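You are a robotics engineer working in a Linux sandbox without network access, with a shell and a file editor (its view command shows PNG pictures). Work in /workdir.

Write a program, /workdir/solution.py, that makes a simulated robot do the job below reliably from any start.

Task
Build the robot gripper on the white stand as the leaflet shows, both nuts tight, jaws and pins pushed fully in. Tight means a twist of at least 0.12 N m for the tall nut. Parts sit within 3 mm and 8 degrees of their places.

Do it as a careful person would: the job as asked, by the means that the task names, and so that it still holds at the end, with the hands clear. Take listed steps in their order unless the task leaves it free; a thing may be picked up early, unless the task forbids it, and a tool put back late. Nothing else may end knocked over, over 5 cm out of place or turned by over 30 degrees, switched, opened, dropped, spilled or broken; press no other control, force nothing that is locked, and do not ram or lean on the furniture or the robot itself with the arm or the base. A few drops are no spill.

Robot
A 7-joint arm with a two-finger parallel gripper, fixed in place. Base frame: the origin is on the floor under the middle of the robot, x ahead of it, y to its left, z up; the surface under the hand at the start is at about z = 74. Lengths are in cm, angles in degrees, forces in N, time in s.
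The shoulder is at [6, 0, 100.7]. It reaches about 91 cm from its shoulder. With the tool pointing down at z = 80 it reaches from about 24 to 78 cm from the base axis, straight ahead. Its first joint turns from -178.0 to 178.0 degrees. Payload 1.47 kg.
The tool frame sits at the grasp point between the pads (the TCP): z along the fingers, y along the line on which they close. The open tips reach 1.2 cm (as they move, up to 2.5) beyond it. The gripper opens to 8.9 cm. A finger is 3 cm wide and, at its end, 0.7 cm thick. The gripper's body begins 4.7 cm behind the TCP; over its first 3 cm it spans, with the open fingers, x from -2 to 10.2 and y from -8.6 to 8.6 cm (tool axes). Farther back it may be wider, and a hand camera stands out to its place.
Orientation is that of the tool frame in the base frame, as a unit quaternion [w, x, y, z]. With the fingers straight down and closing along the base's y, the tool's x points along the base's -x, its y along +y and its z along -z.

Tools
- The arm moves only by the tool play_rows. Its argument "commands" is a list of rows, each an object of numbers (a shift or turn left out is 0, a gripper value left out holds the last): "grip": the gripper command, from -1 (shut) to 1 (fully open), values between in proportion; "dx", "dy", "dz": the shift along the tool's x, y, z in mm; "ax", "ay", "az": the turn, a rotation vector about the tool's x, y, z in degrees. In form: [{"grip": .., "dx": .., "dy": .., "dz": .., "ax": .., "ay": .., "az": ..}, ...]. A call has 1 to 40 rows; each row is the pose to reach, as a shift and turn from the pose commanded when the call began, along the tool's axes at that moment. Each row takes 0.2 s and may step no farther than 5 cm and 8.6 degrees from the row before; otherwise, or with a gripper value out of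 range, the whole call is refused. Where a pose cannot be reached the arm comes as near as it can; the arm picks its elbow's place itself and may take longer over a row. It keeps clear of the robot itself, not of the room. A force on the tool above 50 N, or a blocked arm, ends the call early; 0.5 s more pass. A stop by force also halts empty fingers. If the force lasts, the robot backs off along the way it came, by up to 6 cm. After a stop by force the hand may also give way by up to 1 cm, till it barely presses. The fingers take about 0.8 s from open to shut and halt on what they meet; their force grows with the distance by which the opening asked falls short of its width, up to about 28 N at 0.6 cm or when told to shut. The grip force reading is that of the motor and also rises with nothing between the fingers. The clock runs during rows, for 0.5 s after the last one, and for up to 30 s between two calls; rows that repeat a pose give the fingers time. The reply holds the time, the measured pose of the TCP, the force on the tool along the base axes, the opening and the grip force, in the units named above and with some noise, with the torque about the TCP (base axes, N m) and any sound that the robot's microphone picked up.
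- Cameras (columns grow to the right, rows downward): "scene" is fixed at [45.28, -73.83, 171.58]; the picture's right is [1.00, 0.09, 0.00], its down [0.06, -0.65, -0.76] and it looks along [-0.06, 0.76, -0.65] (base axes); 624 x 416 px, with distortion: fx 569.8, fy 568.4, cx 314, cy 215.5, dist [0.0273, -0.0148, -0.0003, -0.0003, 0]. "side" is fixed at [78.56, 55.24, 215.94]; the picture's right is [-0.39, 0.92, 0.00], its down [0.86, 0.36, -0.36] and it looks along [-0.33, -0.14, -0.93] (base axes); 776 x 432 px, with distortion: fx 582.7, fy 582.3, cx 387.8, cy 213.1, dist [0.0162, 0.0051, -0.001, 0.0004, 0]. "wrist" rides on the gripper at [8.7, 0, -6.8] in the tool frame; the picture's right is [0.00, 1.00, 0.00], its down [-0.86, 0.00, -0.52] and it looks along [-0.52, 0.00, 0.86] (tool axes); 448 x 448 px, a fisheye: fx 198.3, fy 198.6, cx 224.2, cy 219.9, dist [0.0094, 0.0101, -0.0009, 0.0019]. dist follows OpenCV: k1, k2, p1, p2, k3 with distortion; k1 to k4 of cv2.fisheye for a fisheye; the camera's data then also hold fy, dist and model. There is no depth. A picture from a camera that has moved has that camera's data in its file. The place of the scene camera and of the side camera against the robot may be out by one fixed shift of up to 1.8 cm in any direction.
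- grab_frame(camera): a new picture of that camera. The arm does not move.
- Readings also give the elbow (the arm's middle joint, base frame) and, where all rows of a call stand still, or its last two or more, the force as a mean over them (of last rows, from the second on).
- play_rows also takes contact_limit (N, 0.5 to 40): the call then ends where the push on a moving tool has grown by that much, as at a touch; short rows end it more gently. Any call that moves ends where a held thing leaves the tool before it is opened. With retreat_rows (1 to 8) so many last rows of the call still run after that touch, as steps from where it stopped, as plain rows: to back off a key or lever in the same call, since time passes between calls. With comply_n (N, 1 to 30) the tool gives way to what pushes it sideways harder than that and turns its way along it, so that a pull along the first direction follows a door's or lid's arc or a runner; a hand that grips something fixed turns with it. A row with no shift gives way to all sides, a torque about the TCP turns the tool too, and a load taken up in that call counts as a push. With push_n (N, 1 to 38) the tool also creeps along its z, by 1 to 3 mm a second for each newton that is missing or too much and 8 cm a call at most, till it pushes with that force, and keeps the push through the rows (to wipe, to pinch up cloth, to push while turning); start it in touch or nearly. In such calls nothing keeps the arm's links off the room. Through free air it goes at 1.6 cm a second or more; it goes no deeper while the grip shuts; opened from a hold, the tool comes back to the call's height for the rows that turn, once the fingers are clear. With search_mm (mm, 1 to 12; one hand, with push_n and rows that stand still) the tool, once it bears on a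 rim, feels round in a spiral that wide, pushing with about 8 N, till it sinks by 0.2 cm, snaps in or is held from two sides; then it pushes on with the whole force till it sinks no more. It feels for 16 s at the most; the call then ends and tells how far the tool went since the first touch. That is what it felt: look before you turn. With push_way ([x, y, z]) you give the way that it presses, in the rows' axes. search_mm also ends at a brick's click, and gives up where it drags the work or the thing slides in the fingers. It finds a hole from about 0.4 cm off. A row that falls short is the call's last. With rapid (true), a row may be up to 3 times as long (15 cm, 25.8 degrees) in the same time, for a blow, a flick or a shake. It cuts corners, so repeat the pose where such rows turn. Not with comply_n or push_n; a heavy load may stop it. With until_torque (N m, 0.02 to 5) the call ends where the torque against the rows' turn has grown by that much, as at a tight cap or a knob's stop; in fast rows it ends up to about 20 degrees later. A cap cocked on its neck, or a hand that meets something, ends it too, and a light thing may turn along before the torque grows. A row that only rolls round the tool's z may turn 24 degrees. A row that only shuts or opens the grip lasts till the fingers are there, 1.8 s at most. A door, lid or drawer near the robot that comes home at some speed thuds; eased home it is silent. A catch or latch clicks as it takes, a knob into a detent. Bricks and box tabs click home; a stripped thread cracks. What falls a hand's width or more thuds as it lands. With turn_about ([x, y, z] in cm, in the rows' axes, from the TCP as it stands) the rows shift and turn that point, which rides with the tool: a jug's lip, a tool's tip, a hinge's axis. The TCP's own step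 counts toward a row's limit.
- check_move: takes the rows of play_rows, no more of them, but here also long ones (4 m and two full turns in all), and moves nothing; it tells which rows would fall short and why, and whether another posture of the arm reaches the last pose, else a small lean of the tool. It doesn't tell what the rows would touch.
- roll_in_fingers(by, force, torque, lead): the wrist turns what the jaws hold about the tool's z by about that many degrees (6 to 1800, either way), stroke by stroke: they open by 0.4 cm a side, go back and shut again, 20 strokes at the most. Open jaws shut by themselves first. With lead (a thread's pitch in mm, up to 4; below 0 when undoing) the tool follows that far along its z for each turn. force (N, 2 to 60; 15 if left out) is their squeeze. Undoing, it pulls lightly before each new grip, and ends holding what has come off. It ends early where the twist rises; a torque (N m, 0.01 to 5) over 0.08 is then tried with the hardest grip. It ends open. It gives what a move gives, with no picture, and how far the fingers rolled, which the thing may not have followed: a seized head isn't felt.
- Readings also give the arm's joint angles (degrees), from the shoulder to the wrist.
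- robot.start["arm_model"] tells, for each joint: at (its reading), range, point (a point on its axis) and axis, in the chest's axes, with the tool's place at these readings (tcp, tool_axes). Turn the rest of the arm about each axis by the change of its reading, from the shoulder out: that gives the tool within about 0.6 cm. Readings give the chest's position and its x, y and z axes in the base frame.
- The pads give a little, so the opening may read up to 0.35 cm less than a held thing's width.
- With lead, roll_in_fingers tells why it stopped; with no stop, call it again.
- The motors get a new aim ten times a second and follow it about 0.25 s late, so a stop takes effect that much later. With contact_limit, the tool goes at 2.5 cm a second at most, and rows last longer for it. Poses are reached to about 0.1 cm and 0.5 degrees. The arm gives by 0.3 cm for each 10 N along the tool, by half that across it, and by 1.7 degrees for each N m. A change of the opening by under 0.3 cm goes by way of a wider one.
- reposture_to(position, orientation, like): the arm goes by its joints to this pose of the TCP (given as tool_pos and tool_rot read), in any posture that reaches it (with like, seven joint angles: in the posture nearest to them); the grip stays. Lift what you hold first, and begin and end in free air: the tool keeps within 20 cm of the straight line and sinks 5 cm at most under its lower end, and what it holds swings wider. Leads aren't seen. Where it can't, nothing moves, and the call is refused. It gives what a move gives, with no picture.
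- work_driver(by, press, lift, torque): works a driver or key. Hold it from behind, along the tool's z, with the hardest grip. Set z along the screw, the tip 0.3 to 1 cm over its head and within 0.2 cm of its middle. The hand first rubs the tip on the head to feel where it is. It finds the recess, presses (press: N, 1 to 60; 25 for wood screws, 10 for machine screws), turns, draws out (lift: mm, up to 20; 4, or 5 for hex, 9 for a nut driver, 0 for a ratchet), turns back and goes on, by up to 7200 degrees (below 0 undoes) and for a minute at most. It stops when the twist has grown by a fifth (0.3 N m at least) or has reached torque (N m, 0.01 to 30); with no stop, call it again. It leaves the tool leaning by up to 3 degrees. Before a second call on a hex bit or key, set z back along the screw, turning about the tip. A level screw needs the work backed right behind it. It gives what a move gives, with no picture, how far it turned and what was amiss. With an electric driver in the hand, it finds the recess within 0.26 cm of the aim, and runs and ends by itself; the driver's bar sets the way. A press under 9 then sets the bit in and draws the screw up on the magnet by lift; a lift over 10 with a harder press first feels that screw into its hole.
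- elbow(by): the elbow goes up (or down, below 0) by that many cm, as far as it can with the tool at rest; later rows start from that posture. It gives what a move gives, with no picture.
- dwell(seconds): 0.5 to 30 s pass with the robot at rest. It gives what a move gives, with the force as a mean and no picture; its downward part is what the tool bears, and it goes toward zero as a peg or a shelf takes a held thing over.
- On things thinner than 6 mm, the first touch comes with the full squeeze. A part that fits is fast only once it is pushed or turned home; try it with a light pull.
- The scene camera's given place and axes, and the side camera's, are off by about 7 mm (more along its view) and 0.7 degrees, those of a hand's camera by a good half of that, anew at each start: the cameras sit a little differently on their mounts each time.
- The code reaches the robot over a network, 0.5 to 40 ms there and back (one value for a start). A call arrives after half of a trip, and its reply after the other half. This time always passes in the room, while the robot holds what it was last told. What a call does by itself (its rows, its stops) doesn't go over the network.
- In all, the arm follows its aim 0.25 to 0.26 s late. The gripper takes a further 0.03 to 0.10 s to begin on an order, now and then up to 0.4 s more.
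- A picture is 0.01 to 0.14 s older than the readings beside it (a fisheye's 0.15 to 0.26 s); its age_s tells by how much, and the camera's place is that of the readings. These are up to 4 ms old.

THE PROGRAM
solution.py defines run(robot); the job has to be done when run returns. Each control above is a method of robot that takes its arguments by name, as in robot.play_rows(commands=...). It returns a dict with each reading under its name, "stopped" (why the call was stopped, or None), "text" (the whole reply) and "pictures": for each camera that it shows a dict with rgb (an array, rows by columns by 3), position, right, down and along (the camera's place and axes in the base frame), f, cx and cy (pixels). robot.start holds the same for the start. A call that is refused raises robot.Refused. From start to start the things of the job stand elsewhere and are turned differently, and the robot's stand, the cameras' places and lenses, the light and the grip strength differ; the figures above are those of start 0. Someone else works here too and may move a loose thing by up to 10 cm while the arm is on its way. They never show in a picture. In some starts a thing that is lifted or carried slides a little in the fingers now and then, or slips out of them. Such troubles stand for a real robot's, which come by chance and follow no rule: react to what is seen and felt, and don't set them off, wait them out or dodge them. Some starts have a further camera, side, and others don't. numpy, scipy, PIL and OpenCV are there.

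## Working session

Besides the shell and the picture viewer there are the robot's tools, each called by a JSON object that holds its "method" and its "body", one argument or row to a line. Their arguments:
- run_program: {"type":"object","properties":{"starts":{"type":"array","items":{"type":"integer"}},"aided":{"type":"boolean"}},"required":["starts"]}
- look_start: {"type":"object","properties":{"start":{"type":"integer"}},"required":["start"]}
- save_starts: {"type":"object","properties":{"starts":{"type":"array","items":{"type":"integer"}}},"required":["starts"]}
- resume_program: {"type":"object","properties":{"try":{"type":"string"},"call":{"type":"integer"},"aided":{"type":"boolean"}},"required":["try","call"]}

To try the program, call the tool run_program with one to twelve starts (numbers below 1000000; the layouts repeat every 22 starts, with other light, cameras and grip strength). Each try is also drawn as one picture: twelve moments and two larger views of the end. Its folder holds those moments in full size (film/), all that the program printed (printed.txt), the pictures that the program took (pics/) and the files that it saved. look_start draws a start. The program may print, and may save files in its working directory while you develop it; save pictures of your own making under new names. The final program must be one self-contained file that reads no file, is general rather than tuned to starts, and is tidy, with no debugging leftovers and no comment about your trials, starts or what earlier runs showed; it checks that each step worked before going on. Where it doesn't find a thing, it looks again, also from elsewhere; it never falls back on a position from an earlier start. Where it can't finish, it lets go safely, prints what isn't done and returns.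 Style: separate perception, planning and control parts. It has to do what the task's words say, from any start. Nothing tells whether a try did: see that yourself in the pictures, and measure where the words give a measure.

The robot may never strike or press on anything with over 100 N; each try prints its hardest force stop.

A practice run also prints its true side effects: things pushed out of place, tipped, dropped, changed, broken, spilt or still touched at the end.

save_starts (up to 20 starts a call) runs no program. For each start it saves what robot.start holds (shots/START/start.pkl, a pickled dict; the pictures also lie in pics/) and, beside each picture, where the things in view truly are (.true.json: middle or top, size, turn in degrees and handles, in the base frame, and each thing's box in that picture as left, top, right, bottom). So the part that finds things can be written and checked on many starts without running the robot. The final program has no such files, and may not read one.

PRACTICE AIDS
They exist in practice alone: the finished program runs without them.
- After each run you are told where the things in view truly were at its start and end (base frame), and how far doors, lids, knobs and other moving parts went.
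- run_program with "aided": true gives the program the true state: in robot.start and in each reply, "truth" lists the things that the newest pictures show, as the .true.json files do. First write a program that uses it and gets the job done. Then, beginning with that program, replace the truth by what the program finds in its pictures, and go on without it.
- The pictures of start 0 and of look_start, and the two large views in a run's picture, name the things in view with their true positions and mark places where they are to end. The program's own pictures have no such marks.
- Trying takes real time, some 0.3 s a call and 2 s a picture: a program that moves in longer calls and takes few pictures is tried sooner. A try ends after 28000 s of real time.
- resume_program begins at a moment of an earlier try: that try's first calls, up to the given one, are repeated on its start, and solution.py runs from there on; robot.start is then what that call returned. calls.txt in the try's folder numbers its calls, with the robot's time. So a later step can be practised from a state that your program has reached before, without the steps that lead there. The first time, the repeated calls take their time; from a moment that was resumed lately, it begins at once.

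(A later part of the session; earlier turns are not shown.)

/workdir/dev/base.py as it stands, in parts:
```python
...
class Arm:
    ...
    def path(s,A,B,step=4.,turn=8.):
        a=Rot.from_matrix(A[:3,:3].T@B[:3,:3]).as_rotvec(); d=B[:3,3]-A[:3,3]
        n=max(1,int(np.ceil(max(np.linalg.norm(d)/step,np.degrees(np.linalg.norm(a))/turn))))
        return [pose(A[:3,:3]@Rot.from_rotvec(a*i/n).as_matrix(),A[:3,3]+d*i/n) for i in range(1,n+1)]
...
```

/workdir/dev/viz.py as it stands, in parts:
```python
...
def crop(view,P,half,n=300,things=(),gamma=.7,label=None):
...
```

{"method": "run_program", "body": {
  "starts": [6000,6001,6002,6003,6004,6005,6006,6007,6008,6009,6010]
}}

```text
start 6000: the program ran to its end; ended at 1785 s after 999 calls; force stops 0; side effects: none; picture: runs/048_start6000/film.png
truly, at the start (base frame, cm): adapter plate middle [45.2, 42.0, 75.1], turned -70.0 degrees; flat gasket middle [54.3, 29.4, 75.4], turned -101.0 degrees; gripper housing middle [70.3, 41.7, 76.3], turned 82.0 degrees; return spring middle [49.4, 3.4, 74.8], turned -121.0 degrees; gripper piston middle [41.2, 4.0, 75.7], turned 106.0 degrees; piston sensor middle [66.5, 11.2, 76.2], turned 65.0 degrees; jaw guide middle [60.4, -16.8, 75.8], turned -150.0 degrees; base jaw middle [47.8, -26.8, 76.8], turned 171.0 degrees; gripper finger middle [49.1, -31.0, 77.9], turned 169.0 degrees; locking pin middle [40.1, -30.6, 74.7], turned 171.0 degrees; finger pad middle [57.4, -26.9, 75.8], turned -85.0 degrees; base jaw middle [41.8, 10.9, 76.0], turned 15.0 degrees; gripper finger middle [65.9, -34.8, 75.1], turned -34.0 degrees; locking pin middle [60.0, 16.2, 74.7], turned -80.0 degrees; finger pad middle [53.7, -39.0, 75.0], turned -162.0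 degrees; tall nut middle [70.6, 16.5, 75.3], turned 73.0 degrees
truly, at the end (base frame, cm): adapter plate middle [57.0, 8.0, 77.5], turned -90.0 degrees; flat gasket middle [57.0, 7.9, 78.2], turned -90.0 degrees; gripper housing middle [57.1, 6.9, 80.1], turned -90.0 degrees; return spring middle [57.1, 8.1, 79.7], turned -112.0 degrees; gripper piston middle [57.0, 8.0, 82.2], turned 114.0 degrees; piston sensor middle [54.4, 4.4, 80.9], turned 145.0 degrees; jaw guide middle [57.1, 8.0, 82.9], turned -90.0 degrees; base jaw middle [57.1, 10.4, 84.6], turned 90.0 degrees; gripper finger middle [57.1, 5.7, 88.0], turned -90.0 degrees; locking pin middle [56.5, 10.4, 85.7], turned -74.0 degrees; finger pad middle [57.1, 6.3, 90.4], turned -90.0 degrees; base jaw middle [57.1, 5.7, 84.6], turned 90.0 degrees; gripper finger middle [57.1, 10.4, 88.0], turned 90.0 degrees; locking pin middle [56.5, 5.7, 85.7], turned 88.0 degrees; finger pad middle [57.1, 9.8, 90.4], turned 90.0 degrees; tall nut middle [54.0, 8.0, 83.9], turned 46.0 degrees
clearing the stand: the fingers met something on their way to the part
The gripper is built.

start 6001: the program ran to its end; ended at 1705 s after 972 calls; force stops 0; side effects: none; picture: runs/048_start6001/film.png
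truly, at the start (base frame, cm): adapter plate middle [34.6, 21.0, 74.5], turned 115.0 degrees; flat gasket middle [34.9, 45.5, 75.8], turned -45.0 degrees; gripper housing middle [41.1, 38.5, 76.6], turned 113.0 degrees; return spring middle [38.9, 10.8, 74.8], turned 141.0 degrees; gripper piston middle [12.2, 51.8, 75.7], turned -178.0 degrees; piston sensor middle [48.4, 45.7, 76.2], turned -128.0 degrees; jaw guide middle [68.4, 7.8, 75.8], turned 128.0 degrees; base jaw middle [47.7, 15.9, 76.6], turned -167.0 degrees; gripper finger middle [81.2, 18.5, 77.1], turned -67.0 degrees; locking pin middle [56.1, 23.2, 75.3], turned 46.0 degrees; finger pad middle [55.4, 8.0, 75.8], turned -87.0 degrees; base jaw middle [61.8, 24.7, 76.5], turned 167.0 degrees; gripper finger middle [84.3, -3.7, 77.1], turned 101.0 degrees; locking pin middle [49.0, 32.3, 75.3], turned 136.0 degrees; finger pad middle [49.8, 4.5, 75.8], turned 175.0 degrees; tall nut middle [47.8, -1.6, 75.3], turned -30.0 degrees
truly, at the end (base frame, cm): adapter plate middle [48.8, 24.7, 77.5], turned 135.0 degrees; flat gasket middle [48.8, 24.8, 78.2], turned -45.0 degrees; gripper housing middle [49.6, 24.0, 80.1], turned -46.0 degrees; return spring middle [48.8, 24.8, 79.7], turned 157.0 degrees; gripper piston middle [48.7, 24.8, 82.3], turned 125.0 degrees; piston sensor middle [49.4, 20.2, 80.9], turned 126.0 degrees; jaw guide middle [48.7, 24.7, 82.9], turned 135.0 degrees; base jaw middle [50.3, 23.2, 84.6], turned 134.0 degrees; gripper finger middle [50.4, 23.2, 88.0], turned -46.0 degrees; locking pin middle [49.9, 22.7, 85.7], turned -43.0 degrees; finger pad middle [49.9, 23.6, 90.4], turned -46.0 degrees; base jaw middle [47.1, 26.5, 84.6], turned -45.0 degrees; gripper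 finger middle [47.1, 26.5, 88.0], turned 135.0 degrees; locking pin middle [46.6, 26.0, 85.7], turned -61.0 degrees; finger pad middle [47.5, 26.1, 90.4], turned 135.0 degrees; tall nut middle [50.9, 26.9, 83.9], turned -24.0 degrees
back nut: the nut has been moved
back nut: the nut is not where it was seen
The gripper is built.

start 6002: the program ran to its end; ended at 1701 s after 938 calls; force stops 0; side effects: none; picture: runs/048_start6002/film.png
truly, at the start (base frame, cm): adapter plate middle [43.6, -31.0, 75.3], turned 112.0 degrees; flat gasket middle [51.0, 13.0, 75.8], turned -76.0 degrees; gripper housing middle [52.7, 25.8, 76.6], turned -178.0 degrees; return spring middle [42.1, 19.8, 75.6], turned 128.0 degrees; gripper piston middle [33.0, 12.2, 75.7], turned 65.0 degrees; piston sensor middle [61.8, 7.9, 76.2], turned 178.0 degrees; jaw guide middle [38.3, 0.2, 75.7], turned 129.0 degrees; base jaw middle [50.9, -51.5, 76.8], turned 170.0 degrees; gripper finger middle [34.7, -56.7, 77.1], turned -32.0 degrees; locking pin middle [35.5, -11.8, 74.7], turned 179.0 degrees; finger pad middle [30.1, -49.7, 75.0], turned -130.0 degrees; base jaw middle [31.0, -27.4, 76.5], turned -153.0 degrees; gripper finger middle [52.0, -36.1, 77.9], turned 56.0 degrees; locking pin middle [55.2, -7.4, 74.7], turned -151.0 degrees; finger pad middle [29.6, -32.2, 75.0], turned 35.0 degrees; tall nut middle [53.0, -31.6, 76.1], turned 17.0 degrees
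truly, at the end (base frame, cm): adapter plate middle [47.1, -12.0, 77.5], turned 90.0 degrees; flat gasket middle [47.1, -12.0, 78.2], turned -90.0 degrees; gripper housing middle [47.0, -13.1, 80.1], turned -91.0 degrees; return spring middle [47.0, -12.0, 79.7], turned 56.0 degrees; gripper piston middle [47.0, -12.0, 82.3], turned 22.0 degrees; piston sensor middle [44.3, -15.7, 80.9], turned 80.0 degrees; jaw guide middle [46.9, -12.0, 82.9], turned 90.0 degrees; base jaw middle [47.0, -9.7, 84.6], turned 90.0 degrees; gripper finger middle [47.0, -9.7, 88.0], turned 90.0 degrees; locking pin middle [46.4, -14.3, 85.7], turned -89.0 degrees; finger pad middle [47.0, -10.3, 90.4], turned 90.0 degrees; base jaw middle [47.0, -14.3, 84.6], turned -89.0 degrees; gripper finger middle [47.0, -14.3, 88.0], turned -89.0 degrees; locking pin middle [46.3, -9.6, 85.7], turned -91.0 degrees; finger pad middle [47.0, -13.7, 90.4], turned -90.0 degrees; tall nut middle [50.0, -12.0, 83.9], turned 25.0 degrees
back nut: the nut has been moved
back nut: the nut is not where it was seen
The gripper is built.

start 6003: the program ran to its end; ended at 1942 s after 1105 calls; force stops 0; side effects: none; picture: runs/048_start6003/film.png
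truly, at the start (base frame, cm): adapter plate middle [58.8, 1.5, 75.1], turned -10.0 degrees; flat gasket middle [51.6, 11.0, 75.8], turned -88.0 degrees; gripper housing middle [52.8, 30.8, 76.2], turned 116.0 degrees; return spring middle [38.4, 22.9, 75.6], turned -42.0 degrees; gripper piston middle [37.2, 2.9, 76.5], turned 21.0 degrees; piston sensor middle [47.8, 20.3, 77.0], turned -153.0 degrees; jaw guide middle [48.7, -30.7, 75.8], turned 164.0 degrees; base jaw middle [33.0, -46.8, 76.8], turned -125.0 degrees; gripper finger middle [30.9, -41.3, 77.1], turned -136.0 degrees; locking pin middle [35.2, -15.6, 74.7], turned -80.0 degrees; finger pad middle [46.0, -49.4, 75.8], turned 93.0 degrees; base jaw middle [56.3, -12.6, 76.0], turned 163.0 degrees; gripper finger middle [30.1, -33.6, 77.1], turned 140.0 degrees; locking pin middle [61.3, -39.2, 74.7], turned -170.0 degrees; finger pad middle [30.5, -13.0, 75.0], turned -173.0 degrees; tall nut middle [27.8, -29.3, 75.3], turned 102.0 degrees
truly, at the end (base frame, cm): adapter plate middle [47.0, -12.0, 77.5], turned -90.0 degrees; flat gasket middle [47.0, -12.0, 78.2], turned 90.0 degrees; gripper housing middle [47.0, -13.1, 80.1], turned -90.0 degrees; return spring middle [47.0, -12.0, 79.7], turned -69.0 degrees; gripper piston middle [47.0, -12.0, 82.2], turned -11.0 degrees; piston sensor middle [44.3, -15.6, 80.9], turned 83.0 degrees; jaw guide middle [47.0, -12.1, 82.9], turned 90.0 degrees; base jaw middle [47.1, -9.7, 84.6], turned 90.0 degrees; gripper finger middle [47.1, -9.7, 88.0], turned 90.0 degrees; locking pin middle [46.4, -14.3, 85.7], turned -90.0 degrees; finger pad middle [47.1, -10.3, 90.4], turned 90.0 degrees; base jaw middle [47.0, -14.3, 84.6], turned 90.0 degrees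; gripper finger middle [47.1, -14.3, 88.0], turned -90.0 degrees; locking pin middle [46.5, -9.6, 85.7], turned -91.0 degrees; finger pad middle [47.1, -13.7, 90.4], turned -91.0 degrees; tall nut middle [44.0, -12.0, 83.9], turned 119.0 degrees
left jaw: the part has slipped out of the fingers
left jaw: there is no free way for the arm
left jaw: the part has slipped out of the fingers
right finger: the part has slipped out of the fingers
The gripper is built.

start 6004: the program ran to its end; ended at 1807 s after 1022 calls; force stops 0; side effects: none; picture: runs/048_start6004/film.png
truly, at the start (base frame, cm): adapter plate middle [34.2, 3.0, 75.0], turned -64.0 degrees; flat gasket middle [48.5, 15.6, 75.7], turned -93.0 degrees; gripper housing middle [37.8, 28.1, 76.6], turned 95.0 degrees; return spring middle [39.9, -23.5, 75.6], turned -22.0 degrees; gripper piston middle [52.2, -14.5, 76.2], turned -127.0 degrees; piston sensor middle [47.7, 10.3, 77.0], turned -32.0 degrees; jaw guide middle [49.5, -29.0, 75.8], turned -86.0 degrees; base jaw middle [34.2, -5.6, 76.0], turned 69.0 degrees; gripper finger middle [60.4, -1.0, 77.1], turned -9.0 degrees; locking pin middle [50.3, -39.4, 75.5], turned 26.0 degrees; finger pad middle [33.5, -10.9, 75.0], turned -97.0 degrees; base jaw middle [54.2, -4.6, 76.5], turned 131.0 degrees; gripper finger middle [28.8, -47.7, 75.0], turned -66.0 degrees; locking pin middle [30.3, -38.2, 74.7], turned 47.0 degrees; finger pad middle [72.9, -32.3, 75.0], turned -98.0 degrees; tall nut middle [51.8, -18.5, 76.1], turned -46.0 degrees
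truly, at the end (base frame, cm): adapter plate middle [47.0, -7.0, 77.5], turned -90.0 degrees; flat gasket middle [47.0, -7.0, 78.2], turned 90.0 degrees; gripper housing middle [47.1, -8.1, 80.1], turned -90.0 degrees; return spring middle [47.1, -7.0, 79.7], turned 2.0 degrees; gripper piston middle [47.0, -7.0, 82.2], turned -79.0 degrees; piston sensor middle [44.4, -10.7, 80.9], turned -142.0 degrees; jaw guide middle [47.0, -7.1, 82.9], turned -90.0 degrees; base jaw middle [47.1, -4.7, 84.6], turned 90.0 degrees; gripper finger middle [47.1, -9.3, 88.0], turned -90.0 degrees; locking pin middle [46.4, -9.3, 85.7], turned -88.0 degrees; finger pad middle [47.1, -8.7, 90.4], turned -90.0 degrees; base jaw middle [47.1, -9.3, 84.6], turned 90.0 degrees; gripper finger middle [47.1, -4.7, 88.0], turned 90.0 degrees; locking pin middle [46.5, -4.7, 85.7], turned -91.0 degrees; finger pad middle [47.1, -5.3, 90.4], turned 90.0 degrees; tall nut middle [44.0, -7.0, 83.9], turned -59.0 degrees
piston: the part has slipped out of the fingers
back nut: the nut is not where it was seen
The gripper is built.

start 6005: the program ran to its end; ended at 1802 s after 1026 calls; force stops 0; side effects: none; picture: runs/048_start6005/film.png
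truly, at the start (base frame, cm): adapter plate middle [13.2, 45.8, 75.3], turned 14.0 degrees; flat gasket middle [32.9, 44.7, 75.4], turned -66.0 degrees; gripper housing middle [27.7, 58.2, 76.6], turned 73.0 degrees; return spring middle [23.1, 27.5, 74.8], turned 53.0 degrees; gripper piston middle [7.9, 58.2, 75.7], turned -138.0 degrees; piston sensor middle [43.8, 22.4, 77.2], turned -154.0 degrees; jaw guide middle [34.6, 19.5, 75.0], turned 109.0 degrees; base jaw middle [61.4, 7.1, 76.8], turned -38.0 degrees; gripper finger middle [61.6, 15.7, 77.9], turned -177.0 degrees; locking pin middle [42.9, 37.9, 74.7], turned -66.0 degrees; finger pad middle [45.6, 13.4, 75.8], turned 11.0 degrees; base jaw middle [54.2, 33.6, 76.0], turned 176.0 degrees; gripper finger middle [44.1, 6.7, 77.1], turned -54.0 degrees; locking pin middle [59.9, -7.1, 75.0], turned -6.0 degrees; finger pad middle [72.2, 24.3, 75.0], turned -89.0 degrees; tall nut middle [51.0, 12.6, 76.1], turned 139.0 degrees
truly, at the end (base frame, cm): adapter plate middle [45.3, 28.3, 77.5], turned -45.0 degrees; flat gasket middle [45.3, 28.3, 78.2], turned 135.0 degrees; gripper housing middle [46.0, 27.5, 80.1], turned -45.0 degrees; return spring middle [45.3, 28.3, 79.7], turned 33.0 degrees; gripper piston middle [45.3, 28.3, 82.2], turned 156.0 degrees; piston sensor middle [45.9, 23.9, 80.9], turned -80.0 degrees; jaw guide middle [45.3, 28.3, 82.9], turned -45.0 degrees; base jaw middle [43.6, 30.0, 84.6], turned 135.0 degrees; gripper finger middle [47.0, 26.7, 88.0], turned -45.0 degrees; locking pin middle [46.5, 26.3, 85.7], turned -43.0 degrees; finger pad middle [46.5, 27.1, 90.4], turned -45.0 degrees; base jaw middle [46.9, 26.7, 84.6], turned 135.0 degrees; gripper finger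 middle [43.7, 30.0, 88.0], turned 135.0 degrees; locking pin middle [43.2, 29.6, 85.7], turned -47.0 degrees; finger pad middle [44.1, 29.6, 90.4], turned 135.0 degrees; tall nut middle [43.1, 26.2, 83.9], turned 100.0 degrees
right finger: the part has slipped out of the fingers
The gripper is built.

start 6006: the program ran to its end; ended at 1796 s after 1013 calls; force stops 0; side effects: none; picture: runs/048_start6006/film.png
truly, at the start (base frame, cm): adapter plate middle [32.5, 56.6, 75.3], turned 112.0 degrees; flat gasket middle [19.1, 54.6, 75.6], turned -39.0 degrees; gripper housing middle [15.1, 74.1, 76.6], turned 88.0 degrees; return spring middle [24.6, 42.8, 75.4], turned -150.0 degrees; gripper piston middle [20.4, 32.4, 75.7], turned 149.0 degrees; piston sensor middle [11.7, 41.2, 76.2], turned 0.0 degrees; jaw guide middle [64.3, 3.7, 75.0], turned -140.0 degrees; base jaw middle [70.1, 23.8, 76.0], turned -48.0 degrees; gripper finger middle [42.4, 48.5, 77.1], turned 48.0 degrees; locking pin middle [46.5, 16.6, 75.5], turned -64.0 degrees; finger pad middle [46.9, 37.7, 75.4], turned 59.0 degrees; base jaw middle [18.7, 39.2, 76.5], turned -167.0 degrees; gripper finger middle [31.6, 25.5, 75.0], turned 46.0 degrees; locking pin middle [55.3, 24.8, 75.5], turned 69.0 degrees; finger pad middle [59.6, 37.9, 75.0], turned -66.0 degrees; tall nut middle [52.7, -1.7, 75.3], turned 3.0 degrees
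truly, at the end (base frame, cm): adapter plate middle [34.7, 39.0, 77.5], turned 135.0 degrees; flat gasket middle [34.7, 38.8, 78.2], turned -45.0 degrees; gripper housing middle [35.4, 38.1, 80.1], turned -45.0 degrees; return spring middle [34.6, 38.9, 79.7], turned 107.0 degrees; gripper piston middle [34.7, 38.9, 82.2], turned 139.0 degrees; piston sensor middle [35.2, 34.5, 80.9], turned 57.0 degrees; jaw guide middle [34.7, 38.9, 82.9], turned -45.0 degrees; base jaw middle [33.0, 40.6, 84.6], turned -45.0 degrees; gripper finger middle [36.4, 37.4, 88.0], turned -45.0 degrees; locking pin middle [32.6, 40.2, 85.7], turned -47.0 degrees; finger pad middle [35.9, 37.8, 90.4], turned -45.0 degrees; base jaw middle [36.3, 37.4, 84.6], turned -45.0 degrees; gripper finger middle [33.0, 40.7, 88.0], turned 135.0 degrees; locking pin middle [35.9, 36.9, 85.7], turned -45.0 degrees; finger pad middle [33.4, 40.2, 90.4], turned 135.0 degrees; tall nut middle [36.8, 41.0, 83.9], turned 35.0 degrees
jaw guide: the part has slipped out of the fingers
left finger: the part has slipped out of the fingers
The gripper is built.

start 6007: the program ran to its end; ended at 1627 s after 899 calls; force stops 0; side effects: none; picture: runs/048_start6007/film.png
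truly, at the start (base frame, cm): adapter plate middle [50.0, 12.9, 75.5], turned -122.0 degrees; flat gasket middle [49.4, 27.6, 75.8], turned -95.0 degrees; gripper housing middle [33.5, 28.3, 76.0], turned 21.0 degrees; return spring middle [37.4, 14.0, 75.4], turned 61.0 degrees; gripper piston middle [30.9, 8.7, 75.7], turned -50.0 degrees; piston sensor middle [66.9, 35.9, 76.2], turned -94.0 degrees; jaw guide middle [43.1, -45.9, 75.0], turned -105.0 degrees; base jaw middle [59.4, -7.7, 76.0], turned 72.0 degrees; gripper finger middle [65.2, -31.9, 77.1], turned 1.0 degrees; locking pin middle [37.9, -20.7, 75.5], turned -150.0 degrees; finger pad middle [33.3, 3.4, 75.0], turned -76.0 degrees; base jaw middle [48.4, -28.2, 76.8], turned 73.0 degrees; gripper finger middle [53.2, -20.1, 77.9], turned 23.0 degrees; locking pin middle [61.9, 3.2, 74.7], turned 171.0 degrees; finger pad middle [61.7, -21.8, 75.0], turned 141.0 degrees; tall nut middle [55.0, 3.6, 75.3], turned -34.0 degrees
truly, at the end (base frame, cm): adapter plate middle [47.0, 3.0, 77.5], turned -90.0 degrees; flat gasket middle [47.0, 3.0, 78.2], turned -90.0 degrees; gripper housing middle [47.0, 1.9, 80.1], turned -90.0 degrees; return spring middle [47.1, 3.0, 79.7], turned 21.0 degrees; gripper piston middle [47.0, 3.0, 82.2], turned -57.0 degrees; piston sensor middle [44.4, -0.6, 80.9], turned 140.0 degrees; jaw guide middle [47.1, 3.0, 82.9], turned 90.0 degrees; base jaw middle [47.1, 0.7, 84.6], turned 90.0 degrees; gripper finger middle [47.1, 5.4, 88.0], turned 89.0 degrees; locking pin middle [46.5, 5.4, 85.7], turned -89.0 degrees; finger pad middle [47.1, 1.3, 90.4], turned -90.0 degrees; base jaw middle [47.1, 5.3, 84.6], turned -91.0 degrees; gripper finger middle [47.1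, 0.7, 88.0], turned -90.0 degrees; locking pin middle [46.5, 0.7, 85.7], turned -90.0 degrees; finger pad middle [47.1, 4.8, 90.4], turned 89.0 degrees; tall nut middle [44.0, 3.0, 83.9], turned -54.0 degrees
The gripper is built.

start 6008: the program ran to its end; ended at 1920 s after 1073 calls; force stops 0; side effects: none; picture: runs/048_start6008/film.png
truly, at the start (base frame, cm): adapter plate middle [11.5, 44.5, 75.1], turned -50.0 degrees; flat gasket middle [21.9, 56.8, 75.6], turned -38.0 degrees; gripper housing middle [8.1, 54.0, 76.6], turned 52.0 degrees; return spring middle [4.4, 65.9, 74.8], turned -156.0 degrees; gripper piston middle [42.1, 47.3, 75.7], turned 161.0 degrees; piston sensor middle [17.6, 36.1, 76.2], turned 79.0 degrees; jaw guide middle [54.5, 21.0, 75.8], turned -36.0 degrees; base jaw middle [32.0, 22.7, 76.0], turned 159.0 degrees; gripper finger middle [33.1, 20.7, 76.7], turned 135.0 degrees; locking pin middle [58.3, -0.8, 75.0], turned 17.0 degrees; finger pad middle [66.4, 3.2, 75.0], turned 25.0 degrees; base jaw middle [61.8, 34.7, 76.0], turned -141.0 degrees; gripper finger middle [30.6, 28.2, 77.1], turned 22.0 degrees; locking pin middle [75.5, 17.2, 74.7], turned -50.0 degrees; finger pad middle [48.8, 10.1, 75.8], turned -159.0 degrees; tall nut middle [40.1, 6.5, 75.3], turned -11.0 degrees
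truly, at the end (base frame, cm): adapter plate middle [38.2, 35.4, 77.5], turned -45.0 degrees; flat gasket middle [38.2, 35.3, 78.2], turned 135.0 degrees; gripper housing middle [38.9, 34.6, 80.1], turned -46.0 degrees; return spring middle [38.2, 35.4, 79.7], turned 156.0 degrees; gripper piston middle [38.2, 35.4, 82.2], turned 108.0 degrees; piston sensor middle [38.8, 30.9, 80.9], turned -33.0 degrees; jaw guide middle [38.2, 35.4, 82.9], turned 135.0 degrees; base jaw middle [39.8, 33.8, 84.6], turned -45.0 degrees; gripper finger middle [36.6, 37.2, 88.0], turned 135.0 degrees; locking pin middle [36.1, 36.7, 85.7], turned -47.0 degrees; finger pad middle [37.0, 36.7, 90.4], turned 135.0 degrees; base jaw middle [36.6, 37.1, 84.6], turned 135.0 degrees; gripper finger middle [39.9, 33.8, 88.0], turned -45.0 degrees; locking pin middle [39.4, 33.4, 85.7], turned -40.0 degrees; finger pad middle [39.5, 34.2, 90.4], turned -45.0 degrees; tall nut middle [40.3, 37.5, 83.9], turned -4.0 degrees
The gripper is built.

start 6009: the program ran to its end; ended at 1711 s after 925 calls; force stops 0; side effects: none; picture: runs/048_start6009/film.png
truly, at the start (base frame, cm): adapter plate middle [50.9, 38.7, 74.5], turned 144.0 degrees; flat gasket middle [29.6, 51.1, 75.6], turned -45.0 degrees; gripper housing middle [11.1, 48.3, 76.6], turned 105.0 degrees; return spring middle [47.2, 27.6, 75.5], turned -75.0 degrees; gripper piston middle [30.2, 74.9, 75.7], turned 69.0 degrees; piston sensor middle [30.2, 61.1, 76.2], turned 5.0 degrees; jaw guide middle [32.4, 24.3, 75.0], turned -16.0 degrees; base jaw middle [24.0, 44.2, 76.8], turned 85.0 degrees; gripper finger middle [63.0, -11.5, 77.1], turned 53.0 degrees; locking pin middle [73.8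, 3.5, 74.7], turned -86.0 degrees; finger pad middle [52.8, 8.3, 75.8], turned 166.0 degrees; base jaw middle [69.4, 24.7, 76.0], turned -157.0 degrees; gripper finger middle [39.6, 17.2, 77.1], turned 35.0 degrees; locking pin middle [63.7, 17.5, 75.5], turned -43.0 degrees; finger pad middle [49.1, 2.8, 75.5], turned 84.0 degrees; tall nut middle [53.0, 22.8, 76.1], turned -131.0 degrees
truly, at the end (base frame, cm): adapter plate middle [41.8, 31.9, 77.5], turned 136.0 degrees; flat gasket middle [41.8, 31.8, 78.2], turned 135.0 degrees; gripper housing middle [42.5, 31.1, 80.1], turned -45.0 degrees; return spring middle [41.8, 31.8, 79.7], turned -4.0 degrees; gripper piston middle [41.7, 31.9, 82.3], turned -34.0 degrees; piston sensor middle [42.4, 27.3, 80.9], turned 69.0 degrees; jaw guide middle [41.7, 31.9, 82.9], turned -45.0 degrees; base jaw middle [43.3, 30.3, 84.6], turned -45.0 degrees; gripper finger middle [40.1, 33.6, 88.0], turned 135.0 degrees; locking pin middle [39.6, 33.2, 85.7], turned -43.0 degrees; finger pad middle [43.0, 30.8, 90.4], turned -45.0 degrees; base jaw middle [40.1, 33.6, 84.6], turned 135.0 degrees; gripper finger middle [43.4, 30.3, 88.0], turned -45.0 degrees; locking pin middle [42.9, 29.9, 85.7], turned 137.0 degrees; finger pad middle [40.5, 33.2, 90.4], turned 135.0 degrees; tall nut middle [43.8, 33.9, 83.9], turned -128.0 degrees
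front nut: the nut is not where it was seen
The gripper is built.

start 6010: the program ran to its end; ended at 1755 s after 945 calls; force stops 0; side effects: none; picture: runs/048_start6010/film.png
truly, at the start (base frame, cm): adapter plate middle [29.0, 36.9, 75.0], turned 47.0 degrees; flat gasket middle [26.3, 58.3, 75.8], turned -39.0 degrees; gripper housing middle [18.0, 63.1, 76.6], turned 138.0 degrees; return spring middle [33.4, 68.0, 74.8], turned -53.0 degrees; gripper piston middle [26.8, 48.1, 76.5], turned 29.0 degrees; piston sensor middle [47.3, 50.9, 76.2], turned -4.0 degrees; jaw guide middle [77.9, 27.9, 75.0], turned 54.0 degrees; base jaw middle [32.3, 29.9, 76.0], turned -122.0 degrees; gripper finger middle [46.0, 11.1, 77.1], turned 172.0 degrees; locking pin middle [34.8, 43.7, 74.7], turned -68.0 degrees; finger pad middle [59.6, 1.5, 75.8], turned 51.0 degrees; base jaw middle [45.1, 26.5, 76.8], turned 156.0 degrees; gripper finger middle [51.8, 4.3, 77.1], turned 105.0 degrees; locking pin middle [56.6, 22.7, 75.5], turned -85.0 degrees; finger pad middle [73.4, 13.0, 75.4], turned 78.0 degrees; tall nut middle [62.6, 12.6, 76.1], turned 159.0 degrees
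truly, at the end (base frame, cm): adapter plate middle [41.7, 38.9, 77.5], turned 135.0 degrees; flat gasket middle [41.7, 38.9, 78.2], turned -45.0 degrees; gripper housing middle [42.5, 38.1, 80.1], turned -45.0 degrees; return spring middle [41.8, 38.9, 79.7], turned -85.0 degrees; gripper piston middle [41.7, 39.0, 82.3], turned 11.0 degrees; piston sensor middle [42.4, 34.4, 80.9], turned 81.0 degrees; jaw guide middle [41.8, 38.9, 82.9], turned -45.0 degrees; base jaw middle [40.1, 40.7, 84.6], turned 135.0 degrees; gripper finger middle [43.4, 37.4, 88.0], turned -45.0 degrees; locking pin middle [42.9, 36.9, 85.7], turned -47.0 degrees; finger pad middle [40.5, 40.3, 90.4], turned 135.0 degrees; base jaw middle [43.3, 37.4, 84.6], turned -45.0 degrees; gripper finger middle [40.1, 40.7, 88.0], turned 135.0 degrees; locking pin middle [39.6, 40.2, 85.7], turned -45.0 degrees; finger pad middle [42.9, 37.8, 90.4], turned -45.0 degrees; tall nut middle [39.6, 36.8, 83.9], turned 177.0 degrees
The gripper is built.
```

```bash
cd /workdir && cat > dev/ends.py <<'E'
import glob,os,sys
from PIL import Image, ImageDraw
S=220;W=Image.new('RGB',(S*6,S*4));k=0
for r in sorted(glob.glob(f'/workdir/runs/{sys.argv[1]}_*')):
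    ps=sorted(glob.glob(r+'/pics/*_wrist.png'),key=lambda p:int(os.path.basename(p).split('_')[0]))
    for p in (ps[-1],ps[-3]):
        im=Image.open(p).convert('RGB').crop((124,120,324,320)).resize((S,S),Image.LANCZOS)
        ImageDraw.Draw(im).text((4,4),r[-4:],fill=(255,255,0));W.paste(im,(S*(k%6),S*(k//6)));k+=1
W.save('/workdir/pics/v.png')
E
python dev/ends.py 048
```

```text
(no output)
```

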